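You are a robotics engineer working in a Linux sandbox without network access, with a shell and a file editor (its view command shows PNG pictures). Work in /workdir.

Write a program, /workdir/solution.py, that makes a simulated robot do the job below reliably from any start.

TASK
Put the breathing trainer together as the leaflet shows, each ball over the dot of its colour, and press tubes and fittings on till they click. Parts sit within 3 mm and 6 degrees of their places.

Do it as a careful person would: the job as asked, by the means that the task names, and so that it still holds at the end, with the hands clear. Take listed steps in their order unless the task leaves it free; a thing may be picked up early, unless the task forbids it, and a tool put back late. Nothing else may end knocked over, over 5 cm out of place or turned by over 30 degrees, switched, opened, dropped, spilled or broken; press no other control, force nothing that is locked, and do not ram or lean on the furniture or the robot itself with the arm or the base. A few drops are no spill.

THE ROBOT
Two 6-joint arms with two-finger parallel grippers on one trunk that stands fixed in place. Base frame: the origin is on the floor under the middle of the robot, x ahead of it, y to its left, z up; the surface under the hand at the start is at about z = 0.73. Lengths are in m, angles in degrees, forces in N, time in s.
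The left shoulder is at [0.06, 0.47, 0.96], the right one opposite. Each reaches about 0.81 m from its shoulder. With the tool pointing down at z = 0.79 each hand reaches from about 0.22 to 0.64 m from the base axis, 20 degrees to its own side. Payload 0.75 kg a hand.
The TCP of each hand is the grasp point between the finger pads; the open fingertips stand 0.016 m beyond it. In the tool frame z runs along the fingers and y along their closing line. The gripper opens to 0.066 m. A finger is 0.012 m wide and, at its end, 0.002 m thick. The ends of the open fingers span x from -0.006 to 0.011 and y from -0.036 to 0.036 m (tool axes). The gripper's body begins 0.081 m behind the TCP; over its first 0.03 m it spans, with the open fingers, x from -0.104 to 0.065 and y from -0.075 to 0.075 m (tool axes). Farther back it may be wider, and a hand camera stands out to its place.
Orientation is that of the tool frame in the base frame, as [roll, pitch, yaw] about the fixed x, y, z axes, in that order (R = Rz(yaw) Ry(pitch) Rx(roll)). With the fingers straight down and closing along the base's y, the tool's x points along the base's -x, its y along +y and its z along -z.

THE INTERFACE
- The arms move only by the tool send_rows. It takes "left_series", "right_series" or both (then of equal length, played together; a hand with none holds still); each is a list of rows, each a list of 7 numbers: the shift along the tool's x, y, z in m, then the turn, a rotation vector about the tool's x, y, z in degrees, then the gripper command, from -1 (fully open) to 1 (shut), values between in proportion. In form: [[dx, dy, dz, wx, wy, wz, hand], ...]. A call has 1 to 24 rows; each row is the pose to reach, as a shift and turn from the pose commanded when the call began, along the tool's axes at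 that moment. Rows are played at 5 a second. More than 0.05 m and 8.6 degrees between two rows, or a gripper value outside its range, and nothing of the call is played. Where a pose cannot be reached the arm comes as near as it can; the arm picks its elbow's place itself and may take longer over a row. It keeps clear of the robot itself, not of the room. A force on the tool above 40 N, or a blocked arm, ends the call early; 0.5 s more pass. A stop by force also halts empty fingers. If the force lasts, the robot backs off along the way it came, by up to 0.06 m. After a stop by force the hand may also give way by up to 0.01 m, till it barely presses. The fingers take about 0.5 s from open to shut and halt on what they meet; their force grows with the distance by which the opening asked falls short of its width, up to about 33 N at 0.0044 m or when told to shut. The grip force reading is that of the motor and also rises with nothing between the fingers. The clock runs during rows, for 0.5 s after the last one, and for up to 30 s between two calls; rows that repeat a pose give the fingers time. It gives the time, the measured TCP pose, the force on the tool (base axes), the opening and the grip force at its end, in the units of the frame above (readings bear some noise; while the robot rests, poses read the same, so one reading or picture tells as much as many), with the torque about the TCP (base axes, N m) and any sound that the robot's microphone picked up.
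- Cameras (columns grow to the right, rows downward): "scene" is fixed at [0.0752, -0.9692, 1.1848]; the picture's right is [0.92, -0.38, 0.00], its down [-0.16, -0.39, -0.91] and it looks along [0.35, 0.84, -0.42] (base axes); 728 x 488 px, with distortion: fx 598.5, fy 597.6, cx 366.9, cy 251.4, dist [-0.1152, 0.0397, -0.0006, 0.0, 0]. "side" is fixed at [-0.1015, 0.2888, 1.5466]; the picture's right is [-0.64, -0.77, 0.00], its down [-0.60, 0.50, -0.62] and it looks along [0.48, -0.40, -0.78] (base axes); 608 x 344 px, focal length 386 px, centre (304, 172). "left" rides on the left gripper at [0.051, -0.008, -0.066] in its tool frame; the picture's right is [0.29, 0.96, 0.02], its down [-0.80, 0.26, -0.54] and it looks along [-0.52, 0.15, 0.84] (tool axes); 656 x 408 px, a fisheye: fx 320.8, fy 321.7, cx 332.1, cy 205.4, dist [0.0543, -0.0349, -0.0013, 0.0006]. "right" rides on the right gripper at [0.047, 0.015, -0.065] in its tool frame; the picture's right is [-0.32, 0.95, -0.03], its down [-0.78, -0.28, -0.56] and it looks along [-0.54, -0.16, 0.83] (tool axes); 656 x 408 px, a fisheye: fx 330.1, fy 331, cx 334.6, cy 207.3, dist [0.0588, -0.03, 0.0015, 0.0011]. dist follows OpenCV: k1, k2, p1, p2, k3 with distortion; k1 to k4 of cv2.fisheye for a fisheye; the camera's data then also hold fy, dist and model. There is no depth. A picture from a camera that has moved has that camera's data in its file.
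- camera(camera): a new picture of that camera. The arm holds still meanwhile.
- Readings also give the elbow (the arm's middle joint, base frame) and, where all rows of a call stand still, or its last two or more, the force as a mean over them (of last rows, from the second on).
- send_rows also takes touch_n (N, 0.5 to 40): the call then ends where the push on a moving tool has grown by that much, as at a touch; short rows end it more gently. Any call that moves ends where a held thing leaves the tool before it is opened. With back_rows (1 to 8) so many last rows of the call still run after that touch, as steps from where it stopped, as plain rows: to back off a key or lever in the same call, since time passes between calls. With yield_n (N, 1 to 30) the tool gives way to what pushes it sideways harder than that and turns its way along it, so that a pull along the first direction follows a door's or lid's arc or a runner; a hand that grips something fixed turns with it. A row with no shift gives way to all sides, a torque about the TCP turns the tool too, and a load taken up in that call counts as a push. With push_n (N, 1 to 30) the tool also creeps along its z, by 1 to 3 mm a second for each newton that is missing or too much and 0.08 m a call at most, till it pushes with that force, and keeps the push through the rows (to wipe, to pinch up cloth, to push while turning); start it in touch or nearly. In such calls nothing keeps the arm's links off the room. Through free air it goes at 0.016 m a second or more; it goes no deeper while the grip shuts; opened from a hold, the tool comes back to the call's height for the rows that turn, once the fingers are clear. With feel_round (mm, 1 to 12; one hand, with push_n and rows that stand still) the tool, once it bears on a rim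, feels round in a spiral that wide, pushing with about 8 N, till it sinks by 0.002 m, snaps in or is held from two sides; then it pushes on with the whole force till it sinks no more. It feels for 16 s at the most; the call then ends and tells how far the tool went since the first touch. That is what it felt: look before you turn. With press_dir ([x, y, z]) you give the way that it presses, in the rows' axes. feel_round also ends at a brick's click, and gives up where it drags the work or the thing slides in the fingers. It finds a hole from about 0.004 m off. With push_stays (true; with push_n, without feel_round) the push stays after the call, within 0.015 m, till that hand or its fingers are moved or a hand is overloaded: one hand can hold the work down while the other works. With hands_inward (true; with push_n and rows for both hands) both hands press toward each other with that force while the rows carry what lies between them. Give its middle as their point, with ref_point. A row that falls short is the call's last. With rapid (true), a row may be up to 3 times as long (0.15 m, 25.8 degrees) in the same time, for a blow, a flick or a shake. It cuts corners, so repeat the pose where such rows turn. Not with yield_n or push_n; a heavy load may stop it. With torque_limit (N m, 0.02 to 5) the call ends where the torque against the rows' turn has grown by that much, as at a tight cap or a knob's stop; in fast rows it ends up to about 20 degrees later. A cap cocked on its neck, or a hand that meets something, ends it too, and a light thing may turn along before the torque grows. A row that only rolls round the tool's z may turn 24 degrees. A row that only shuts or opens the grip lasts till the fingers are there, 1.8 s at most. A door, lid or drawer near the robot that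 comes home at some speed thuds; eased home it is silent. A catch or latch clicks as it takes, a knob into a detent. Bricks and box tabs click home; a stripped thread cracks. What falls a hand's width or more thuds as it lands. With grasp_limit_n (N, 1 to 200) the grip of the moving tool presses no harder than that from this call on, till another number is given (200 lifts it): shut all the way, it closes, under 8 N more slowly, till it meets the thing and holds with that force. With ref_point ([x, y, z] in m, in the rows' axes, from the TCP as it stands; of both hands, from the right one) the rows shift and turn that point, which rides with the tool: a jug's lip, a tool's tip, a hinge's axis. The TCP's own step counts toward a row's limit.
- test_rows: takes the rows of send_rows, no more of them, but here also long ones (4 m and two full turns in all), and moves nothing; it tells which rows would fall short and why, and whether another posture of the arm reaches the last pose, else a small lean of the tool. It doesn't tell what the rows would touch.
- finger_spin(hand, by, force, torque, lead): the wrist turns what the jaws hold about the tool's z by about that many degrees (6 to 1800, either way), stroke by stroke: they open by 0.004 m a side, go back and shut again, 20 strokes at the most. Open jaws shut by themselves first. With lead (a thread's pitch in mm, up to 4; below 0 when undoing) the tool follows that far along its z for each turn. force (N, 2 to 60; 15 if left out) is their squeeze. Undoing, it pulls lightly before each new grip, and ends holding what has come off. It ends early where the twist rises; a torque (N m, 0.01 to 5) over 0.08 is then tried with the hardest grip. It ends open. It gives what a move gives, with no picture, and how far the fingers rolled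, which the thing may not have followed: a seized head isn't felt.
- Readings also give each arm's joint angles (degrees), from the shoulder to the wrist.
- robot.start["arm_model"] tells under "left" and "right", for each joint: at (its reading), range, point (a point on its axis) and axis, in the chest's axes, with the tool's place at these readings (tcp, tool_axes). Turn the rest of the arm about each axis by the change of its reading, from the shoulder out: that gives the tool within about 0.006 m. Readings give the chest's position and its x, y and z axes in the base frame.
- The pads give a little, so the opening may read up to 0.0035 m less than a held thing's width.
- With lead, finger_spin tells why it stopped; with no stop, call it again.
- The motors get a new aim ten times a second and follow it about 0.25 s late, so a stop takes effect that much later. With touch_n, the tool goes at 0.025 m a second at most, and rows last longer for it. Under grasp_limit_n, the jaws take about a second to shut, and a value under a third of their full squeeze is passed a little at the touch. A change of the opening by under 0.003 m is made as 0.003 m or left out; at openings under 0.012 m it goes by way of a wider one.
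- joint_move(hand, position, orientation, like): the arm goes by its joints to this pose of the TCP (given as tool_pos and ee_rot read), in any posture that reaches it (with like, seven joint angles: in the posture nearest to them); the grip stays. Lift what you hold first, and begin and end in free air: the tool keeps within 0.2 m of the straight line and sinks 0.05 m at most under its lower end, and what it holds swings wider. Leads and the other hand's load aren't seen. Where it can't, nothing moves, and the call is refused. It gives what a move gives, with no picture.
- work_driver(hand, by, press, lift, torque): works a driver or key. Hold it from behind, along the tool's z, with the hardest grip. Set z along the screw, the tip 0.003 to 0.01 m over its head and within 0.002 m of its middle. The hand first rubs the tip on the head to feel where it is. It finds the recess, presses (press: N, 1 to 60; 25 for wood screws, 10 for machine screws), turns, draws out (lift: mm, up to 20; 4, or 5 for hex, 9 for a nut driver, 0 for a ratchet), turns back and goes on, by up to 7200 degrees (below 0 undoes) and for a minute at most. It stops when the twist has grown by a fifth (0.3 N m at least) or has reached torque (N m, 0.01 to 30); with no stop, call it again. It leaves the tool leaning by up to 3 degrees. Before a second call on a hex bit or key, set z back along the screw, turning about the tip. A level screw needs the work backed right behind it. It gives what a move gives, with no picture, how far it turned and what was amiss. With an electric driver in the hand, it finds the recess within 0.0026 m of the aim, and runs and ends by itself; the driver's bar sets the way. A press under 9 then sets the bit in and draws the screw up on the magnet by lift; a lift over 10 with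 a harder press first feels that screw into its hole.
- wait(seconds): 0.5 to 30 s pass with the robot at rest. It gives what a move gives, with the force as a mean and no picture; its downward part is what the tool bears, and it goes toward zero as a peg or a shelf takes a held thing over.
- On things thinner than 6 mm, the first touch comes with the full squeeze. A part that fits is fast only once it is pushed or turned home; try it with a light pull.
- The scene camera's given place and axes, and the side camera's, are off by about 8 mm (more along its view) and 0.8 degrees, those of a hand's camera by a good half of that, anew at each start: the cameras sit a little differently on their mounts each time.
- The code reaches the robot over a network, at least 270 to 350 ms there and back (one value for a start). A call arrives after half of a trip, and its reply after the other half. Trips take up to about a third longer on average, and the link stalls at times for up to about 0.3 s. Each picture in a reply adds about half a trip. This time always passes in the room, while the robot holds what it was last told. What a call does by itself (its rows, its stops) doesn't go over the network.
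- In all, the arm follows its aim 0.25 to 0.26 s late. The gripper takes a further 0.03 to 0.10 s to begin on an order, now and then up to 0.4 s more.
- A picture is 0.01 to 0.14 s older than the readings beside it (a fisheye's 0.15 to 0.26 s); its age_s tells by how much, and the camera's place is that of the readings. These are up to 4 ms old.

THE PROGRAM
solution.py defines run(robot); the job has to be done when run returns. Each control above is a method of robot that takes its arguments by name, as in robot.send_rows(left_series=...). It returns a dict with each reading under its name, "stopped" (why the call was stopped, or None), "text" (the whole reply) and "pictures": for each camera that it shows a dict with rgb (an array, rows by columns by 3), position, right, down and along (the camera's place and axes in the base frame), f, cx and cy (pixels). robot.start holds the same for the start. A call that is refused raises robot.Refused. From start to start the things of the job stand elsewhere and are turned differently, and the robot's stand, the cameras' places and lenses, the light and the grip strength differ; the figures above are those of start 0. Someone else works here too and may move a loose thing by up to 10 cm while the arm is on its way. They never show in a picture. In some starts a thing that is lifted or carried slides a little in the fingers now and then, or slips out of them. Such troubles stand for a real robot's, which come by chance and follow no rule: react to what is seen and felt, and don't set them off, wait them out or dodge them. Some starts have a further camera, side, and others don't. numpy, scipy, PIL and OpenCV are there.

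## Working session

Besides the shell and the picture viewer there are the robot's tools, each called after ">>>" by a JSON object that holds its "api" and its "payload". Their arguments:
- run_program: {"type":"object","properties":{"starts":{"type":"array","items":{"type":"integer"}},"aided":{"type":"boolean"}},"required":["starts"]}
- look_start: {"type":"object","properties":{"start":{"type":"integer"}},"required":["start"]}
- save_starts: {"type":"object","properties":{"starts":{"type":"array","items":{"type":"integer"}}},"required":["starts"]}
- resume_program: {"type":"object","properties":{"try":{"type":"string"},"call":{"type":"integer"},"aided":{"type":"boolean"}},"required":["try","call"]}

Start 0 reads:
t: 0.0
left_tool_pos: [0.3457, 0.0663, 1.0192]
left_ee_rot: [179.3, -0.5, 179.8]
left_ft_force: [0.3, 0.9, -0.3]
left_wrist_torque: [-0.04, -0.04, -0.03]
left_finger_gap: 0.066
left_gripper_force: 0.1
left_joint angles: [54.7, 29.3, 0.0, 55.6, 0.0, 96.0, 54.5]
left_elbow: [0.175, 0.3081, 1.192]
right_tool_pos: [0.3829, -0.3122, 1.0151]
right_ee_rot: [-179.6, -0.9, -179.9]
right_ft_force: [-0.9, -0.4, 0.5]
right_wrist_torque: [0.03, 0.03, 0.02]
right_finger_gap: 0.066
right_gripper_force: 0.0
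right_joint angles: [26.0, 1.3, 0.0, 97.1, 0.1, 82.6, 25.9]
right_elbow: [0.1191, -0.4409, 1.259]
chest position: [0.0001, 0.0, 0.9599]
chest axes: [[1.0, 0.0, 0.0], [0.0, 1.0, 0.0], [0.0, 0.0, 1.0]]
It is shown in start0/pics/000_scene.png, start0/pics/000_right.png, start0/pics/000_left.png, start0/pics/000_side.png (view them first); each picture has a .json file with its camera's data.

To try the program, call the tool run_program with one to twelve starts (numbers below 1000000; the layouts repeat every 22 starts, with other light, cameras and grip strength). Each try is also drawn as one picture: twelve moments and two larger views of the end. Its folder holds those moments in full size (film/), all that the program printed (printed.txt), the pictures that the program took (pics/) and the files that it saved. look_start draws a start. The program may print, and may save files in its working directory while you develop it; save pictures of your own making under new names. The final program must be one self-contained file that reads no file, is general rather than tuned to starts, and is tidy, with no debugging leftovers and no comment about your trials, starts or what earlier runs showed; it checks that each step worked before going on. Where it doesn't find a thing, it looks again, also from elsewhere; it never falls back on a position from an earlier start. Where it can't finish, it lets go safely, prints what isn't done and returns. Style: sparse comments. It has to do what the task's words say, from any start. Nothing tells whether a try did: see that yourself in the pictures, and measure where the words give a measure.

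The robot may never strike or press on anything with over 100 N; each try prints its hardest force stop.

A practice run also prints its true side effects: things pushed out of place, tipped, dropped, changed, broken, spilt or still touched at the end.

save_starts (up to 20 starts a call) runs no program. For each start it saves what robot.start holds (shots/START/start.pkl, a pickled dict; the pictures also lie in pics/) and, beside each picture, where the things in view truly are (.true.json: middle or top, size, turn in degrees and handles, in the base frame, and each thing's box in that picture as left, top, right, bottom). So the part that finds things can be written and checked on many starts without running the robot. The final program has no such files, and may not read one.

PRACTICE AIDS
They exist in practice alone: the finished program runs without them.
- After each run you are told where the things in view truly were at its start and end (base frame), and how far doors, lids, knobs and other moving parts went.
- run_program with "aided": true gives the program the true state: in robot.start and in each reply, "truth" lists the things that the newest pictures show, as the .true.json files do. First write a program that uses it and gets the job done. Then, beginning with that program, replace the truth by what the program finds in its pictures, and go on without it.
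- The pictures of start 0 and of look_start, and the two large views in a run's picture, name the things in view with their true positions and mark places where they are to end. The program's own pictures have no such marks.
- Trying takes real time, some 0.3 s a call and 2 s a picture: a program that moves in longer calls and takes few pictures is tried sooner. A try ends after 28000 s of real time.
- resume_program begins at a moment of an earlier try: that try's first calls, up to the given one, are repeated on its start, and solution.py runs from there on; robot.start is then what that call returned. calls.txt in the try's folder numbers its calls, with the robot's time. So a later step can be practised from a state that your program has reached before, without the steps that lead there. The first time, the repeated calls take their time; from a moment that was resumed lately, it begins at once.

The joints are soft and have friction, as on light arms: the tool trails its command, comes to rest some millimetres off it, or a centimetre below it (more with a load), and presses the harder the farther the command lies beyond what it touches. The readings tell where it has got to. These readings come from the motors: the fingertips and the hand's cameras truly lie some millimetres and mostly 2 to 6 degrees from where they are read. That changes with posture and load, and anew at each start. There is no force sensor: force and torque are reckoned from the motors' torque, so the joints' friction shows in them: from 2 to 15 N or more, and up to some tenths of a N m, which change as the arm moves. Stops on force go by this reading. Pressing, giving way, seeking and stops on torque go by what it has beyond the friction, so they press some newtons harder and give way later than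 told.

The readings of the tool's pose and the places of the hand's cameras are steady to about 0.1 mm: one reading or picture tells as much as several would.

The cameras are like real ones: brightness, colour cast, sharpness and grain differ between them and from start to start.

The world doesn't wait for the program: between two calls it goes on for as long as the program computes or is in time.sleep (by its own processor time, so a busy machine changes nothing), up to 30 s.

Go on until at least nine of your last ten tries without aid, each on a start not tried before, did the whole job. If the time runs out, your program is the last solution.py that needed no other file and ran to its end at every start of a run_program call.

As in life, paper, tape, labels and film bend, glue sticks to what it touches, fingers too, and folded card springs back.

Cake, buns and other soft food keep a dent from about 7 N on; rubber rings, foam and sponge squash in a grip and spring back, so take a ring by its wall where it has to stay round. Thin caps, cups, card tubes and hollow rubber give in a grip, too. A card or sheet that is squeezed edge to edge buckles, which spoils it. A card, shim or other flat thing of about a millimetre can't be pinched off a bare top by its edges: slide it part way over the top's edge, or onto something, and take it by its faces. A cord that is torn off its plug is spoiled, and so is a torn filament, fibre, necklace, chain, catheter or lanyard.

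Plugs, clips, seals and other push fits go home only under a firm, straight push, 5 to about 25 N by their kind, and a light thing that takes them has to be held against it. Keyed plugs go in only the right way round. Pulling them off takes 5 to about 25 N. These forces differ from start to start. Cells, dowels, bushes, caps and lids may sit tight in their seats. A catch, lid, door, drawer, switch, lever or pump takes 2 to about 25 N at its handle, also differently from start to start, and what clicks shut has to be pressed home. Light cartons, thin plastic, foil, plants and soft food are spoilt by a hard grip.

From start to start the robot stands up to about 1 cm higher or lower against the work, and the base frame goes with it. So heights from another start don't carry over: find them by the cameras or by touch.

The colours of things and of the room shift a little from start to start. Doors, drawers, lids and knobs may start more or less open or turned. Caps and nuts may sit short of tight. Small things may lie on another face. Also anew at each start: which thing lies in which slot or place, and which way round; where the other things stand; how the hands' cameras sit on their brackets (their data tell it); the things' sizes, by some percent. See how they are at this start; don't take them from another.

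```bash
cd /workdir; ls -laR . | head -50; cat start0/pics/*.json; nproc; free -g; python3 -c "import cv2, scipy, numpy; print(cv2.__version__, scipy.__version__, numpy.__version__)"; pip list 2>/dev/null
```

```text
.:
total 16
drwxr-xr-x  4 agent agent 4096 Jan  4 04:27 .
drwxr-xr-x 22 root  root  4096 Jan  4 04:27 ..
drwxr-xr-x  2 agent agent 4096 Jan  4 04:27 pics
drwxr-xr-x  3 agent agent 4096 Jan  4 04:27 start0

./pics:
total 8
drwxr-xr-x 2 agent agent 4096 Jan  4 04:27 .
drwxr-xr-x 4 agent agent 4096 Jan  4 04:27 ..

./start0:
total 12
drwxr-xr-x 3 agent agent 4096 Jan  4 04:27 .
drwxr-xr-x 4 agent agent 4096 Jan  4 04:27 ..
drwxr-xr-x 2 agent agent 4096 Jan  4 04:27 pics

./start0/pics:
total 1544
drwxr-xr-x 2 agent agent   4096 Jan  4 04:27 .
drwxr-xr-x 3 agent agent   4096 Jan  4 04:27 ..
-rw-r--r-- 1 agent agent    275 Jan  1  1970 000_left.json
-rw-r--r-- 1 agent agent 386536 Jan  1  1970 000_left.png
-rw-r--r-- 1 agent agent    273 Jan  1  1970 000_right.json
-rw-r--r-- 1 agent agent 338583 Jan  1  1970 000_right.png
-rw-r--r-- 1 agent agent    272 Jan  1  1970 000_scene.json
-rw-r--r-- 1 agent agent 479011 Jan  1  1970 000_scene.png
-rw-r--r-- 1 agent agent    198 Jan  1  1970 000_side.json
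-rw-r--r-- 1 agent agent 345362 Jan  1  1970 000_side.png
{"position": [0.2945, 0.0577, 1.0858], "right": [-0.2915, 0.9566, -0.0014], "down": [0.8052, 0.2461, 0.5395], "along": [0.5164, 0.1561, -0.842], "f": 320.8, "cx": 332.1, "cy": 205.4, "fy": 321.7, "dist": [0.0543, -0.0349, -0.0013, 0.0006], "model": "fisheye", "age_s": 0.157}{"position": [0.3372, -0.2984, 1.0807], "right": [0.3219, 0.9466, 0.0199], "down": [0.7848, -0.2785, 0.5536], "along": [0.5296, -0.1626, -0.8325], "f": 330.1, "cx": 334.6, "cy": 207.3, "fy": 331.0, "dist": [0.0588, -0.03, 0.0015, 0.0011], "model": "fisheye", "age_s": 0.25}{"position": [0.0752, -0.9692, 1.1848], "right": [0.9232, -0.3843, 0.0], "down": [-0.163, -0.3917, -0.9055], "along": [0.348, 0.836, -0.4243], "f": 598.5, "cx": 366.9, "cy": 251.4, "fy": 597.6, "dist": [-0.1152, 0.0397, -0.0006, 0.0, 0], "model": "radial", "age_s": 0.042}{"position": [-0.1015, 0.2888, 1.5466], "right": [-0.635, -0.7725, 0.0], "down": [-0.604, 0.4965, -0.6235], "along": [0.4816, -0.3959, -0.7819], "f": 385.5, "cx": 304.0, "cy": 172.0, "age_s": 0.039}2
               total        used        free      shared  buff/cache   available
Mem:               3           0           3           0           0           3
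Swap:              0           0           0
4.12.0 1.16.1 2.3.5
```

View /workdir/start0/pics/000_scene.png

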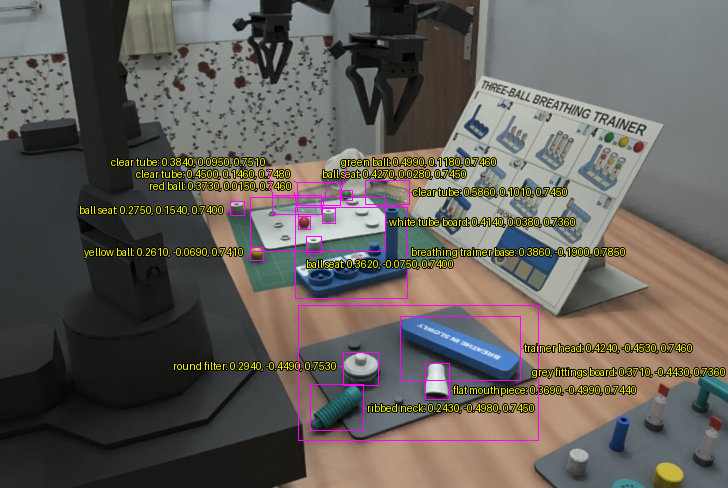

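View /workdir/start0/pics/000_right.png

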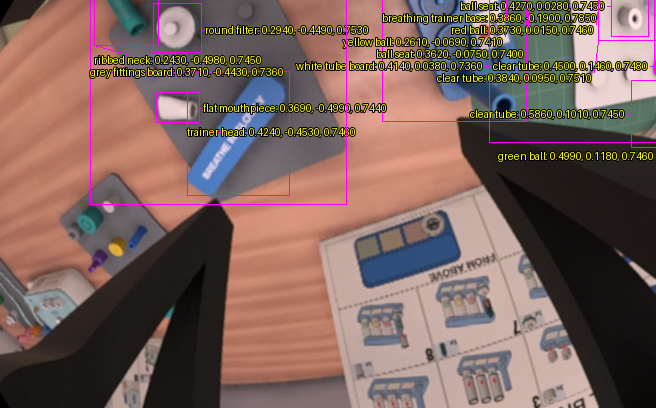

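View /workdir/start0/pics/000_left.png

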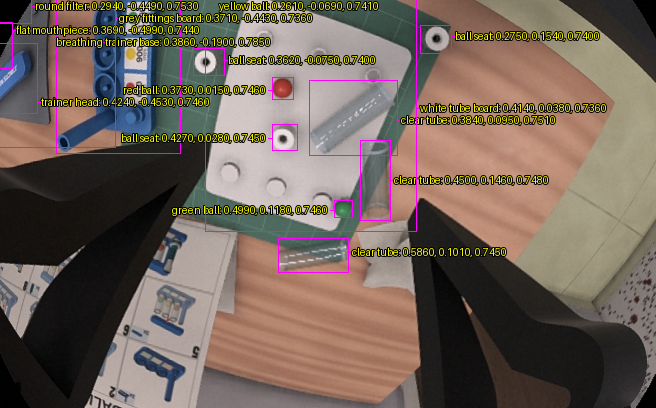

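View /workdir/start0/pics/000_side.png

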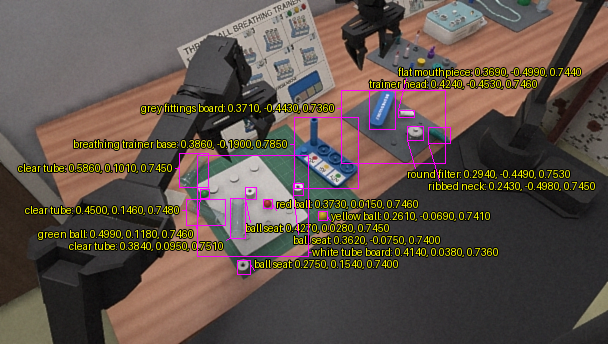

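>>> {"api": "save_starts", "payload": {"starts": [0,1,2,3,4,5,6,7,8,9,10,11,12,13,14,15,16,17,18,19]}}

```text
shots/0: start.pkl, pics/000_scene.true.json, pics/000_right.true.json, pics/000_left.true.json, pics/000_side.true.json
shots/1: start.pkl, pics/000_scene.true.json, pics/000_right.true.json, pics/000_left.true.json, pics/000_side.true.json
shots/2: start.pkl, pics/000_scene.true.json, pics/000_right.true.json, pics/000_left.true.json, pics/000_side.true.json
shots/3: start.pkl, pics/000_scene.true.json, pics/000_right.true.json, pics/000_left.true.json, pics/000_side.true.json
shots/4: start.pkl, pics/000_scene.true.json, pics/000_right.true.json, pics/000_left.true.json, pics/000_side.true.json
shots/5: start.pkl, pics/000_scene.true.json, pics/000_right.true.json, pics/000_left.true.json, pics/000_side.true.json
shots/6: start.pkl, pics/000_scene.true.json, pics/000_right.true.json, pics/000_left.true.json, pics/000_side.true.json
shots/7: start.pkl, pics/000_scene.true.json, pics/000_right.true.json, pics/000_left.true.json, pics/000_side.true.json
shots/8: start.pkl, pics/000_scene.true.json, pics/000_right.true.json, pics/000_left.true.json, pics/000_side.true.json
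shots/9: start.pkl, pics/000_scene.true.json, pics/000_right.true.json, pics/000_left.true.json, pics/000_side.true.json
shots/10: start.pkl, pics/000_scene.true.json, pics/000_right.true.json, pics/000_left.true.json, pics/000_side.true.json
shots/11: start.pkl, pics/000_scene.true.json, pics/000_right.true.json, pics/000_left.true.json, pics/000_side.true.json
shots/12: start.pkl, pics/000_scene.true.json, pics/000_right.true.json, pics/000_left.true.json, pics/000_side.true.json
shots/13: start.pkl, pics/000_scene.true.json, pics/000_right.true.json, pics/000_left.true.json, pics/000_side.true.json
shots/14: start.pkl, pics/000_scene.true.json, pics/000_right.true.json, pics/000_left.true.json, pics/000_side.true.json
shots/15: start.pkl, pics/000_scene.true.json, pics/000_right.true.json, pics/000_left.true.json, pics/000_side.true.json
shots/16: start.pkl, pics/000_scene.true.json, pics/000_right.true.json, pics/000_left.true.json, pics/000_side.true.json
shots/17: start.pkl, pics/000_scene.true.json, pics/000_right.true.json, pics/000_left.true.json, pics/000_side.true.json
shots/18: start.pkl, pics/000_scene.true.json, pics/000_right.true.json, pics/000_left.true.json, pics/000_side.true.json
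shots/19: start.pkl, pics/000_scene.true.json, pics/000_right.true.json, pics/000_left.true.json, pics/000_side.true.json
```

>>> {"api": "save_starts", "payload": {"starts": [20,21,22,23,24,25]}}

```text
shots/20: start.pkl, pics/000_scene.true.json, pics/000_right.true.json, pics/000_left.true.json, pics/000_side.true.json
shots/21: start.pkl, pics/000_scene.true.json, pics/000_right.true.json, pics/000_left.true.json, pics/000_side.true.json
shots/22: start.pkl, pics/000_scene.true.json, pics/000_right.true.json, pics/000_left.true.json, pics/000_side.true.json
shots/23: start.pkl, pics/000_scene.true.json, pics/000_right.true.json, pics/000_left.true.json, pics/000_side.true.json
shots/24: start.pkl, pics/000_scene.true.json, pics/000_right.true.json, pics/000_left.true.json, pics/000_side.true.json
shots/25: start.pkl, pics/000_scene.true.json, pics/000_right.true.json, pics/000_left.true.json, pics/000_side.true.json
```

```bash
cd /workdir; mkdir -p tmp; cat > tmp/m.py <<'E'
import cv2, numpy as np, sys
def montage(files, cols, out, scale=1.0, crop=None):
    ims=[]
    for f in files:
        im=cv2.imread(f)
        if im is None: im=np.zeros((100,100,3),np.uint8)
        if crop: im=im[crop[1]:crop[3],crop[0]:crop[2]]
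        im=cv2.resize(im,None,fx=scale,fy=scale,interpolation=cv2.INTER_CUBIC if scale>1 else cv2.INTER_AREA)
        cv2.putText(im,f[-32:],(3,12),0,0.4,(0,255,255),1)
        ims.append(im)
    h=max(i.shape[0] for i in ims); w=max(i.shape[1] for i in ims)
    rows=(len(ims)+cols-1)//cols
    M=np.zeros((h*rows,w*cols,3),np.uint8)
    for k,i in enumerate(ims):
        M[(k//cols)*h:(k//cols)*h+i.shape[0],(k%cols)*w:(k%cols)*w+i.shape[1]]=i
    cv2.imwrite(out,M)
E
cd tmp; python3 -c "
from m import *
montage(['../shots/0/pics/000_scene.png'],1,'a.png',3,(220,60,700,450))
montage(['../shots/%d/pics/000_scene.png'%i for i in range(1,7)],2,'b.png',1)
"
```

```text
(no output)
```

View /workdir/tmp/a.png

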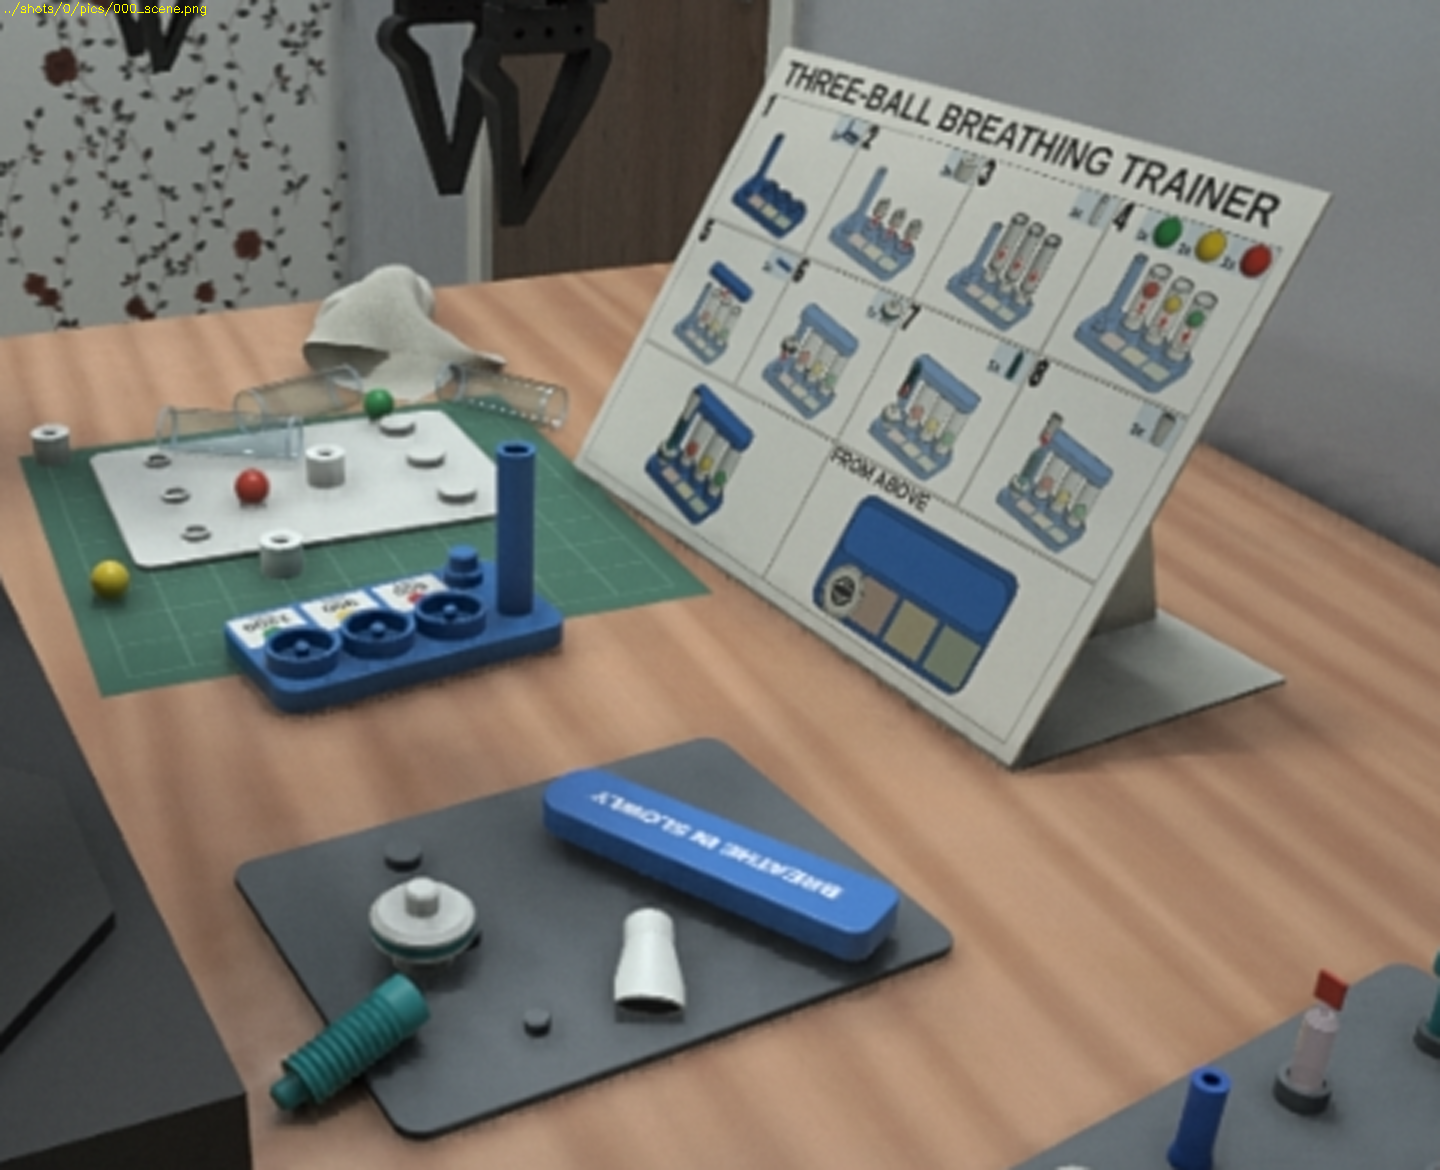

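View /workdir/tmp/b.png

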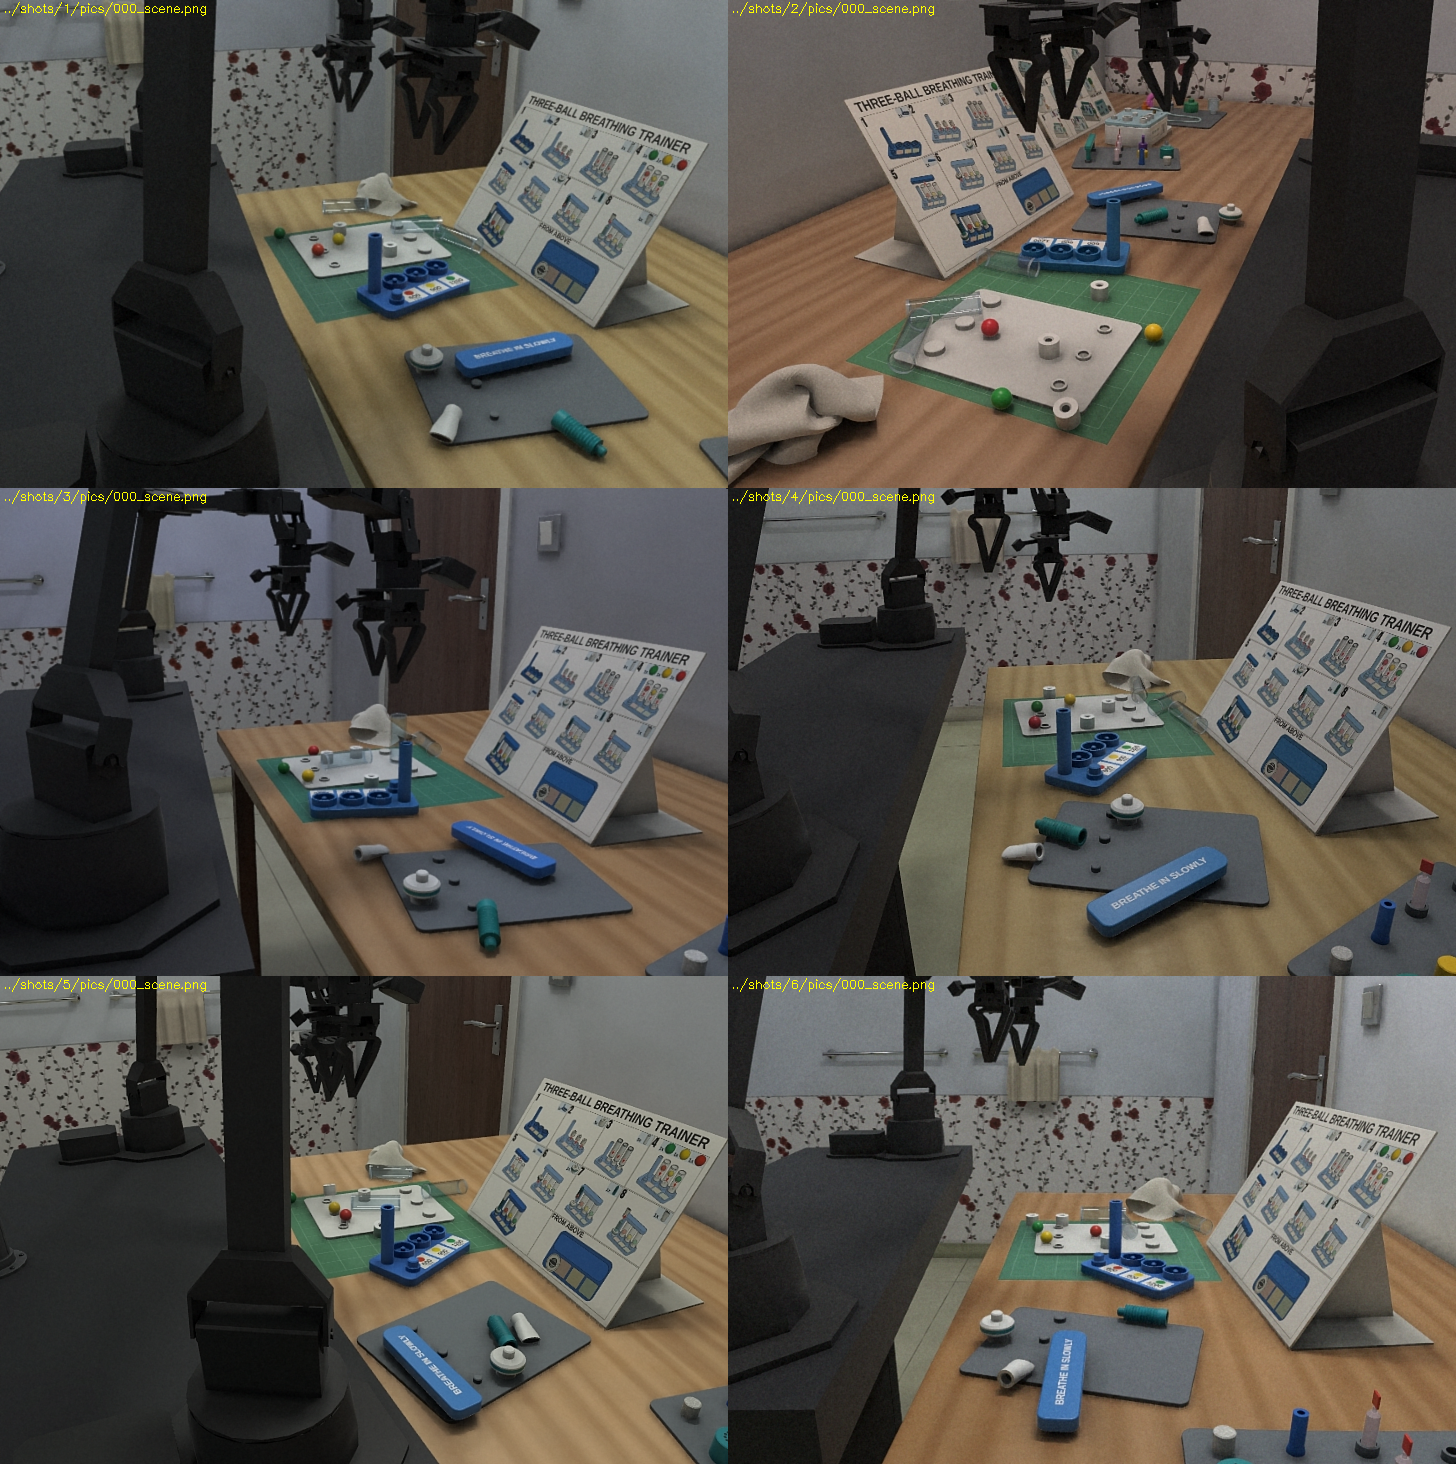

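```bash
cd /workdir; cat > tmp/tab.py <<'E'
import json,glob,pickle
from collections import defaultdict
D=defaultdict(list)
for s in range(26):
    seen={}
    for f in glob.glob(f'shots/{s}/pics/*.true.json'):
        for t in json.load(open(f))['things']:
            seen[(t['name'],tuple(t['centre']))]=t
    for t in seen.values(): D[t['name']].append((s,t))
for n,l in D.items():
    print(n,len(l))
    for s,t in l: print('  ',s,t['centre'],t['size'],t['yaw'],t['tilt'],t['foot_top_z'],{k:v for k,v in t.items() if k not in('name','centre','size','yaw','tilt','foot_top_z','box')} or '')
E
python3 tmp/tab.py > tmp/tab.txt; grep -v '^  ' tmp/tab.txt; awk '/^[a-z]/{p=($0~/base|tube [0-9]|neck|mouth/)} p' tmp/tab.txt
```

```text
breathing trainer base 26
ball seat 78
red ball 26
yellow ball 26
green ball 26
clear tube 78
trainer head 26
round filter 26
ribbed neck 26
flat mouthpiece 26
white tube board 25
grey fittings board 21
muslin cloth 5
breathing trainer base 26
   0 [0.386, -0.19, 0.785] [0.168, 0.091, 0.11] -176.0 0 [0.73, 0.839] 
   1 [0.418, -0.034, 0.785] [0.171, 0.093, 0.112] 19.0 0 [0.729, 0.841] 
   2 [0.463, -0.065, 0.791] [0.173, 0.094, 0.114] 14.0 0 [0.734, 0.848] 
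   3 [0.418, -0.069, 0.785] [0.168, 0.091, 0.11] 171.0 0 [0.73, 0.84] 
   4 [0.431, -0.066, 0.793] [0.176, 0.096, 0.116] 54.0 0 [0.735, 0.851] 
   5 [0.422, -0.078, 0.796] [0.175, 0.095, 0.115] 24.0 0 [0.739, 0.854] 
   6 [0.484, -0.077, 0.777] [0.169, 0.092, 0.111] -51.0 0 [0.722, 0.832] 
   7 [0.384, -0.198, 0.79] [0.182, 0.099, 0.119] 115.0 0 [0.731, 0.85] 
   8 [0.375, -0.128, 0.785] [0.17, 0.093, 0.112] 131.0 0 [0.729, 0.841] 
   9 [0.401, -0.032, 0.793] [0.177, 0.097, 0.116] 35.0 0 [0.734, 0.851] 
   10 [0.505, -0.009, 0.791] [0.177, 0.097, 0.116] -176.0 0 [0.733, 0.849] 
   11 [0.503, -0.129, 0.791] [0.172, 0.094, 0.113] 104.0 0 [0.734, 0.847] 
   12 [0.36, -0.169, 0.781] [0.174, 0.095, 0.114] -102.0 0 [0.724, 0.838] 
   13 [0.439, -0.139, 0.783] [0.169, 0.092, 0.111] 179.0 0 [0.728, 0.839] 
   14 [0.448, -0.027, 0.779] [0.173, 0.094, 0.113] -85.0 0 [0.723, 0.836] 
   15 [0.454, -0.053, 0.782] [0.174, 0.095, 0.114] 48.0 0 [0.725, 0.839] 
   16 [0.406, 0.023, 0.794] [0.173, 0.094, 0.113] -170.0 0 [0.737, 0.851] 
   17 [0.529, -0.038, 0.795] [0.178, 0.097, 0.117] -19.0 0 [0.737, 0.854] 
   18 [0.511, -0.045, 0.796] [0.174, 0.095, 0.114] 159.0 0 [0.739, 0.853] 
   19 [0.446, -0.083, 0.791] [0.172, 0.094, 0.113] 11.0 0 [0.735, 0.847] 
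   20 [0.486, -0.052, 0.783] [0.17, 0.092, 0.111] -127.0 0 [0.727, 0.839] 
   21 [0.495, -0.021, 0.779] [0.172, 0.093, 0.112] 92.0 0 [0.723, 0.835] 
   22 [0.386, -0.19, 0.785] [0.168, 0.091, 0.11] -176.0 0 [0.73, 0.839] 
   23 [0.418, -0.034, 0.785] [0.171, 0.093, 0.112] 19.0 0 [0.729, 0.841] 
   24 [0.463, -0.065, 0.791] [0.173, 0.094, 0.114] 14.0 0 [0.734, 0.848] 
   25 [0.418, -0.069, 0.785] [0.168, 0.091, 0.11] 171.0 0 [0.73, 0.84] 
clear tube 78
   0 [0.45, 0.146, 0.748] [0.032, 0.032, 0.093] -24.0 86 [0.729, 0.768] 
   0 [0.384, 0.095, 0.751] [0.032, 0.032, 0.093] -126.0 90 [0.732, 0.77] 
   0 [0.586, 0.101, 0.745] [0.032, 0.032, 0.093] -60.0 90 [0.73, 0.761] 
   1 [0.51, 0.19, 0.75] [0.032, 0.032, 0.095] -99.0 90 [0.731, 0.769] 
   1 [0.413, 0.349, 0.745] [0.032, 0.032, 0.095] -98.0 90 [0.724, 0.766] 
   1 [0.565, 0.12, 0.745] [0.032, 0.032, 0.095] 26.0 90 [0.722, 0.767] 
   2 [0.536, 0.252, 0.756] [0.033, 0.033, 0.096] -155.0 90 [0.737, 0.775] 
   2 [0.544, 0.173, 0.756] [0.033, 0.033, 0.096] 126.0 90 [0.737, 0.775] 
   2 [0.541, 0.015, 0.75] [0.033, 0.033, 0.096] 89.0 90 [0.727, 0.773] 
   3 [0.449, 0.132, 0.751] [0.032, 0.032, 0.093] 24.0 90 [0.735, 0.767] 
   3 [0.553, 0.138, 0.782] [0.032, 0.032, 0.093] -30.0 0 [0.735, 0.829] 
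   3 [0.644, 0.211, 0.746] [0.032, 0.032, 0.093] -19.0 90 [0.73, 0.762] 
   4 [0.557, 0.279, 0.758] [0.033, 0.033, 0.098] 172.0 90 [0.738, 0.778] 
   4 [0.599, 0.185, 0.755] [0.033, 0.033, 0.098] -40.0 86 [0.729, 0.781] 
   4 [0.62, 0.109, 0.752] [0.033, 0.033, 0.098] 12.0 90 [0.732, 0.771] 
   5 [0.549, 0.287, 0.756] [0.033, 0.033, 0.097] -120.0 90 [0.733, 0.779] 
   5 [0.436, 0.13, 0.761] [0.033, 0.033, 0.097] 63.0 90 [0.741, 0.782] 
   5 [0.603, 0.14, 0.759] [0.033, 0.033, 0.097] -69.0 94 [0.736, 0.782] 
   6 [0.473, 0.265, 0.738] [0.032, 0.032, 0.094] 93.0 90 [0.722, 0.754] 
   6 [0.502, 0.162, 0.743] [0.032, 0.032, 0.094] -147.0 90 [0.727, 0.759] 
   6 [0.645, 0.197, 0.738] [0.032, 0.032, 0.094] -164.0 90 [0.722, 0.754] 
   7 [0.589, -0.023, 0.748] [0.034, 0.034, 0.101] 131.0 90 [0.729, 0.767] 
   7 [0.451, 0.046, 0.754] [0.034, 0.034, 0.101] -73.0 90 [0.732, 0.776] 
   7 [0.489, -0.046, 0.787] [0.034, 0.034, 0.101] -123.0 0 [0.737, 0.838] 
   8 [0.521, 0.236, 0.746] [0.032, 0.032, 0.095] 74.0 90 [0.723, 0.768] 
   8 [0.431, 0.111, 0.751] [0.032, 0.032, 0.095] 158.0 90 [0.735, 0.767] 
   8 [0.476, 0.044, 0.782] [0.032, 0.032, 0.095] 26.0 0 [0.735, 0.829] 
   9 [0.472, 0.246, 0.757] [0.034, 0.034, 0.099] -37.0 90 [0.737, 0.777] 
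   9 [0.553, 0.253, 0.757] [0.034, 0.034, 0.099] -18.0 90 [0.737, 0.777] 
   9 [0.536, 0.131, 0.757] [0.034, 0.034, 0.099] 66.0 90 [0.734, 0.78] 
   10 [0.566, 0.284, 0.756] [0.033, 0.033, 0.098] -162.0 90 [0.739, 0.772] 
   10 [0.411, 0.293, 0.756] [0.033, 0.033, 0.098] -165.0 90 [0.739, 0.772] 
   10 [0.575, 0.147, 0.756] [0.033, 0.033, 0.098] 173.0 90 [0.739, 0.772] 
   11 [0.632, 0.096, 0.75] [0.033, 0.033, 0.096] 133.0 90 [0.731, 0.769] 
   11 [0.474, 0.082, 0.756] [0.033, 0.033, 0.096] 129.0 90 [0.733, 0.779] 
   11 [0.645, 0.036, 0.75] [0.033, 0.033, 0.096] 162.0 90 [0.727, 0.773] 
   12 [0.328, 0.079, 0.746] [0.033, 0.033, 0.097] -16.0 90 [0.73, 0.763] 
   12 [0.441, 0.032, 0.778] [0.033, 0.033, 0.097] 148.0 0 [0.73, 0.827] 
   12 [0.552, 0.098, 0.74] [0.033, 0.033, 0.097] -96.0 90 [0.724, 0.757] 
   13 [0.406, 0.204, 0.749] [0.032, 0.032, 0.094] -65.0 90 [0.733, 0.765] 
   13 [0.445, 0.119, 0.749] [0.032, 0.032, 0.094] 25.0 90 [0.733, 0.765] 
   13 [0.49, -0.068, 0.744] [0.032, 0.032, 0.094] 68.0 90 [0.723, 0.764] 
   14 [0.45, 0.303, 0.744] [0.033, 0.033, 0.096] -139.0 90 [0.725, 0.764] 
   14 [0.528, 0.245, 0.745] [0.033, 0.033, 0.096] 80.0 90 [0.726, 0.763] 
   14 [0.542, 0.136, 0.745] [0.033, 0.033, 0.096] 161.0 90 [0.725, 0.764] 
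   15 [0.509, 0.255, 0.746] [0.033, 0.033, 0.097] -22.0 90 [0.727, 0.766] 
   15 [0.423, 0.225, 0.747] [0.033, 0.033, 0.097] -63.0 90 [0.728, 0.765] 
   15 [0.587, 0.167, 0.745] [0.033, 0.033, 0.097] -99.0 94 [0.723, 0.766] 
   16 [0.386, 0.302, 0.759] [0.033, 0.033, 0.096] -119.0 90 [0.743, 0.776] 
   16 [0.554, 0.264, 0.759] [0.033, 0.033, 0.096] -152.0 90 [0.743, 0.776] 
   16 [0.577, 0.157, 0.754] [0.033, 0.033, 0.096] -40.0 90 [0.737, 0.77] 
   17 [0.325, 0.377, 0.754] [0.034, 0.034, 0.099] -91.0 90 [0.73, 0.777] 
   17 [0.345, 0.243, 0.76] [0.034, 0.034, 0.099] 85.0 90 [0.743, 0.776] 
   17 [0.623, 0.289, 0.754] [0.034, 0.034, 0.099] 2.0 90 [0.737, 0.77] 
   18 [0.534, 0.295, 0.762] [0.033, 0.033, 0.097] 148.0 90 [0.745, 0.778] 
   18 [0.399, 0.202, 0.762] [0.033, 0.033, 0.097] -60.0 90 [0.745, 0.778] 
   18 [0.573, 0.099, 0.756] [0.033, 0.033, 0.097] -42.0 90 [0.733, 0.779] 
   19 [0.555, 0.174, 0.788] [0.032, 0.032, 0.096] 34.0 0 [0.74, 0.836] 
   19 [0.545, 0.112, 0.788] [0.032, 0.032, 0.096] -48.0 0 [0.74, 0.836] 
   19 [0.661, 0.215, 0.751] [0.032, 0.032, 0.096] -124.0 90 [0.733, 0.768] 
   20 [0.523, 0.244, 0.749] [0.032, 0.032, 0.094] -179.0 90 [0.732, 0.766] 
   20 [0.389, 0.298, 0.747] [0.032, 0.032, 0.094] 37.0 85 [0.724, 0.77] 
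   20 [0.589, 0.254, 0.743] [0.032, 0.032, 0.094] -122.0 90 [0.727, 0.759] 
   21 [0.378, 0.341, 0.742] [0.032, 0.032, 0.095] 148.0 86 [0.723, 0.761] 
   21 [0.651, 0.161, 0.739] [0.032, 0.032, 0.095] -59.0 90 [0.716, 0.762] 
   21 [0.546, 0.106, 0.744] [0.032, 0.032, 0.095] 79.0 90 [0.725, 0.763] 
   22 [0.45, 0.146, 0.748] [0.032, 0.032, 0.093] -24.0 86 [0.729, 0.768] 
   22 [0.384, 0.095, 0.751] [0.032, 0.032, 0.093] -126.0 90 [0.732, 0.77] 
   22 [0.586, 0.101, 0.745] [0.032, 0.032, 0.093] -60.0 90 [0.73, 0.761] 
   23 [0.51, 0.19, 0.75] [0.032, 0.032, 0.095] -99.0 90 [0.731, 0.769] 
   23 [0.413, 0.349, 0.745] [0.032, 0.032, 0.095] -98.0 90 [0.724, 0.766] 
   23 [0.565, 0.12, 0.745] [0.032, 0.032, 0.095] 26.0 90 [0.722, 0.767] 
   24 [0.536, 0.252, 0.756] [0.033, 0.033, 0.096] -155.0 90 [0.737, 0.775] 
   24 [0.544, 0.173, 0.756] [0.033, 0.033, 0.096] 126.0 90 [0.737, 0.775] 
   24 [0.541, 0.015, 0.75] [0.033, 0.033, 0.096] 89.0 90 [0.727, 0.773] 
   25 [0.449, 0.132, 0.751] [0.032, 0.032, 0.093] 24.0 90 [0.735, 0.767] 
   25 [0.553, 0.138, 0.782] [0.032, 0.032, 0.093] -30.0 0 [0.735, 0.829] 
   25 [0.644, 0.211, 0.746] [0.032, 0.032, 0.093] -19.0 90 [0.73, 0.762] 
ribbed neck 26
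   0 [0.243, -0.498, 0.745] [0.021, 0.021, 0.064] -163.0 104 [0.727, 0.763] 
   1 [0.463, -0.42, 0.742] [0.022, 0.022, 0.066] -12.0 97 [0.725, 0.759] 
   2 [0.397, -0.251, 0.751] [0.022, 0.022, 0.066] 144.0 90 [0.737, 0.765] 
   3 [0.432, -0.462, 0.743] [0.021, 0.021, 0.064] -161.0 98 [0.727, 0.76] 
   4 [0.356, -0.274, 0.752] [0.023, 0.023, 0.068] 56.0 91 [0.739, 0.766] 
   5 [0.405, -0.324, 0.756] [0.022, 0.022, 0.067] -16.0 90 [0.74, 0.771] 
   6 [0.463, -0.247, 0.738] [0.022, 0.022, 0.065] -114.0 90 [0.724, 0.752] 
   7 [0.239, -0.327, 0.748] [0.023, 0.023, 0.07] 0.0 90 [0.734, 0.761] 
   8 [0.33, -0.355, 0.746] [0.022, 0.022, 0.065] -111.0 90 [0.735, 0.757] 
   9 [0.27, -0.302, 0.752] [0.023, 0.023, 0.068] -12.0 90 [0.737, 0.766] 
   10 [0.427, -0.354, 0.75] [0.023, 0.023, 0.068] -126.0 90 [0.734, 0.766] 
   11 [0.431, -0.426, 0.751] [0.022, 0.022, 0.066] 89.0 90 [0.736, 0.766] 
   12 [0.337, -0.449, 0.741] [0.022, 0.022, 0.067] 163.0 90 [0.726, 0.755] 
   13 [0.334, -0.34, 0.744] [0.022, 0.022, 0.065] -114.0 90 [0.73, 0.758] 
   14 [0.318, -0.214, 0.739] [0.022, 0.022, 0.066] -63.0 90 [0.728, 0.751] 
   15 [0.333, -0.212, 0.739] [0.022, 0.022, 0.067] 89.0 84 [0.724, 0.754] 
   16 [0.453, -0.329, 0.753] [0.022, 0.022, 0.066] -17.0 81 [0.735, 0.771] 
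   17 [0.391, -0.304, 0.754] [0.023, 0.023, 0.068] 142.0 90 [0.74, 0.768] 
   18 [0.367, -0.312, 0.756] [0.022, 0.022, 0.067] -98.0 90 [0.745, 0.767] 
   19 [0.276, -0.217, 0.745] [0.022, 0.022, 0.066] 20.0 90 [0.734, 0.757] 
   20 [0.316, -0.334, 0.744] [0.022, 0.022, 0.065] 102.0 90 [0.733, 0.755] 
   21 [0.29, -0.337, 0.734] [0.022, 0.022, 0.066] 168.0 90 [0.723, 0.745] 
   22 [0.243, -0.498, 0.745] [0.021, 0.021, 0.064] -163.0 104 [0.727, 0.763] 
   23 [0.463, -0.42, 0.742] [0.022, 0.022, 0.066] -12.0 97 [0.725, 0.759] 
   24 [0.397, -0.251, 0.751] [0.022, 0.022, 0.066] 144.0 90 [0.737, 0.765] 
   25 [0.432, -0.462, 0.743] [0.021, 0.021, 0.064] -161.0 98 [0.727, 0.76] 
flat mouthpiece 26
   0 [0.369, -0.499, 0.744] [0.027, 0.02, 0.043] -28.0 97 [0.73, 0.757] 
   1 [0.331, -0.358, 0.743] [0.028, 0.02, 0.044] -43.0 97 [0.729, 0.757] 
   2 [0.293, -0.243, 0.749] [0.028, 0.02, 0.044] -156.0 97 [0.735, 0.762] 
   3 [0.375, -0.247, 0.738] [0.027, 0.02, 0.043] 113.0 97 [0.725, 0.752] 
   4 [0.312, -0.312, 0.748] [0.028, 0.021, 0.045] -120.0 106 [0.731, 0.765] 
   5 [0.439, -0.331, 0.753] [0.028, 0.02, 0.045] -12.0 97 [0.74, 0.767] 
   6 [0.303, -0.379, 0.736] [0.027, 0.02, 0.043] 154.0 97 [0.722, 0.749] 
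   7 [0.276, -0.344, 0.746] [0.029, 0.021, 0.046] -34.0 97 [0.731, 0.76] 
   8 [0.251, -0.404, 0.746] [0.027, 0.02, 0.043] 84.0 87 [0.735, 0.757] 
   9 [0.262, -0.225, 0.749] [0.029, 0.021, 0.045] -163.0 97 [0.735, 0.763] 
   10 [0.325, -0.391, 0.748] [0.029, 0.021, 0.045] 29.0 97 [0.734, 0.762] 
   11 [0.524, -0.281, 0.749] [0.028, 0.02, 0.044] 70.0 97 [0.735, 0.762] 
   12 [0.217, -0.411, 0.736] [0.028, 0.02, 0.045] -62.0 108 [0.719, 0.754] 
   13 [0.376, -0.306, 0.742] [0.027, 0.02, 0.043] 87.0 97 [0.729, 0.755] 
   14 [0.283, -0.144, 0.731] [0.028, 0.02, 0.044] 121.0 97 [0.718, 0.745] 
   15 [0.384, -0.355, 0.739] [0.028, 0.02, 0.045] 0.0 97 [0.725, 0.753] 
   16 [0.457, -0.263, 0.752] [0.028, 0.02, 0.044] 31.0 97 [0.738, 0.765] 
   17 [0.337, -0.266, 0.747] [0.029, 0.021, 0.046] 130.0 92 [0.73, 0.764] 
   18 [0.338, -0.383, 0.748] [0.028, 0.02, 0.044] 111.0 97 [0.734, 0.762] 
   19 [0.296, -0.441, 0.743] [0.028, 0.02, 0.044] -108.0 97 [0.73, 0.757] 
   20 [0.271, -0.254, 0.736] [0.027, 0.02, 0.043] -174.0 97 [0.722, 0.749] 
   21 [0.406, -0.257, 0.737] [0.028, 0.02, 0.044] 80.0 97 [0.724, 0.751] 
   22 [0.369, -0.499, 0.744] [0.027, 0.02, 0.043] -28.0 97 [0.73, 0.757] 
   23 [0.331, -0.358, 0.743] [0.028, 0.02, 0.044] -43.0 97 [0.729, 0.757] 
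   24 [0.293, -0.243, 0.749] [0.028, 0.02, 0.044] -156.0 97 [0.735, 0.762] 
   25 [0.375, -0.247, 0.738] [0.027, 0.02, 0.043] 113.0 97 [0.725, 0.752] Traceback (most recent call last):
  File "/workdir/tmp/tab.py", line 12, in <module>
    for s,t in l: print('  ',s,t['centre'],t['size'],t['yaw'],t['tilt'],t['foot_top_z'],{k:v for k,v in t.items() if k not in('name','centre','size','yaw','tilt','foot_top_z','box')} or '')
                                           ~^^^^^^^^
KeyError: 'size'
```

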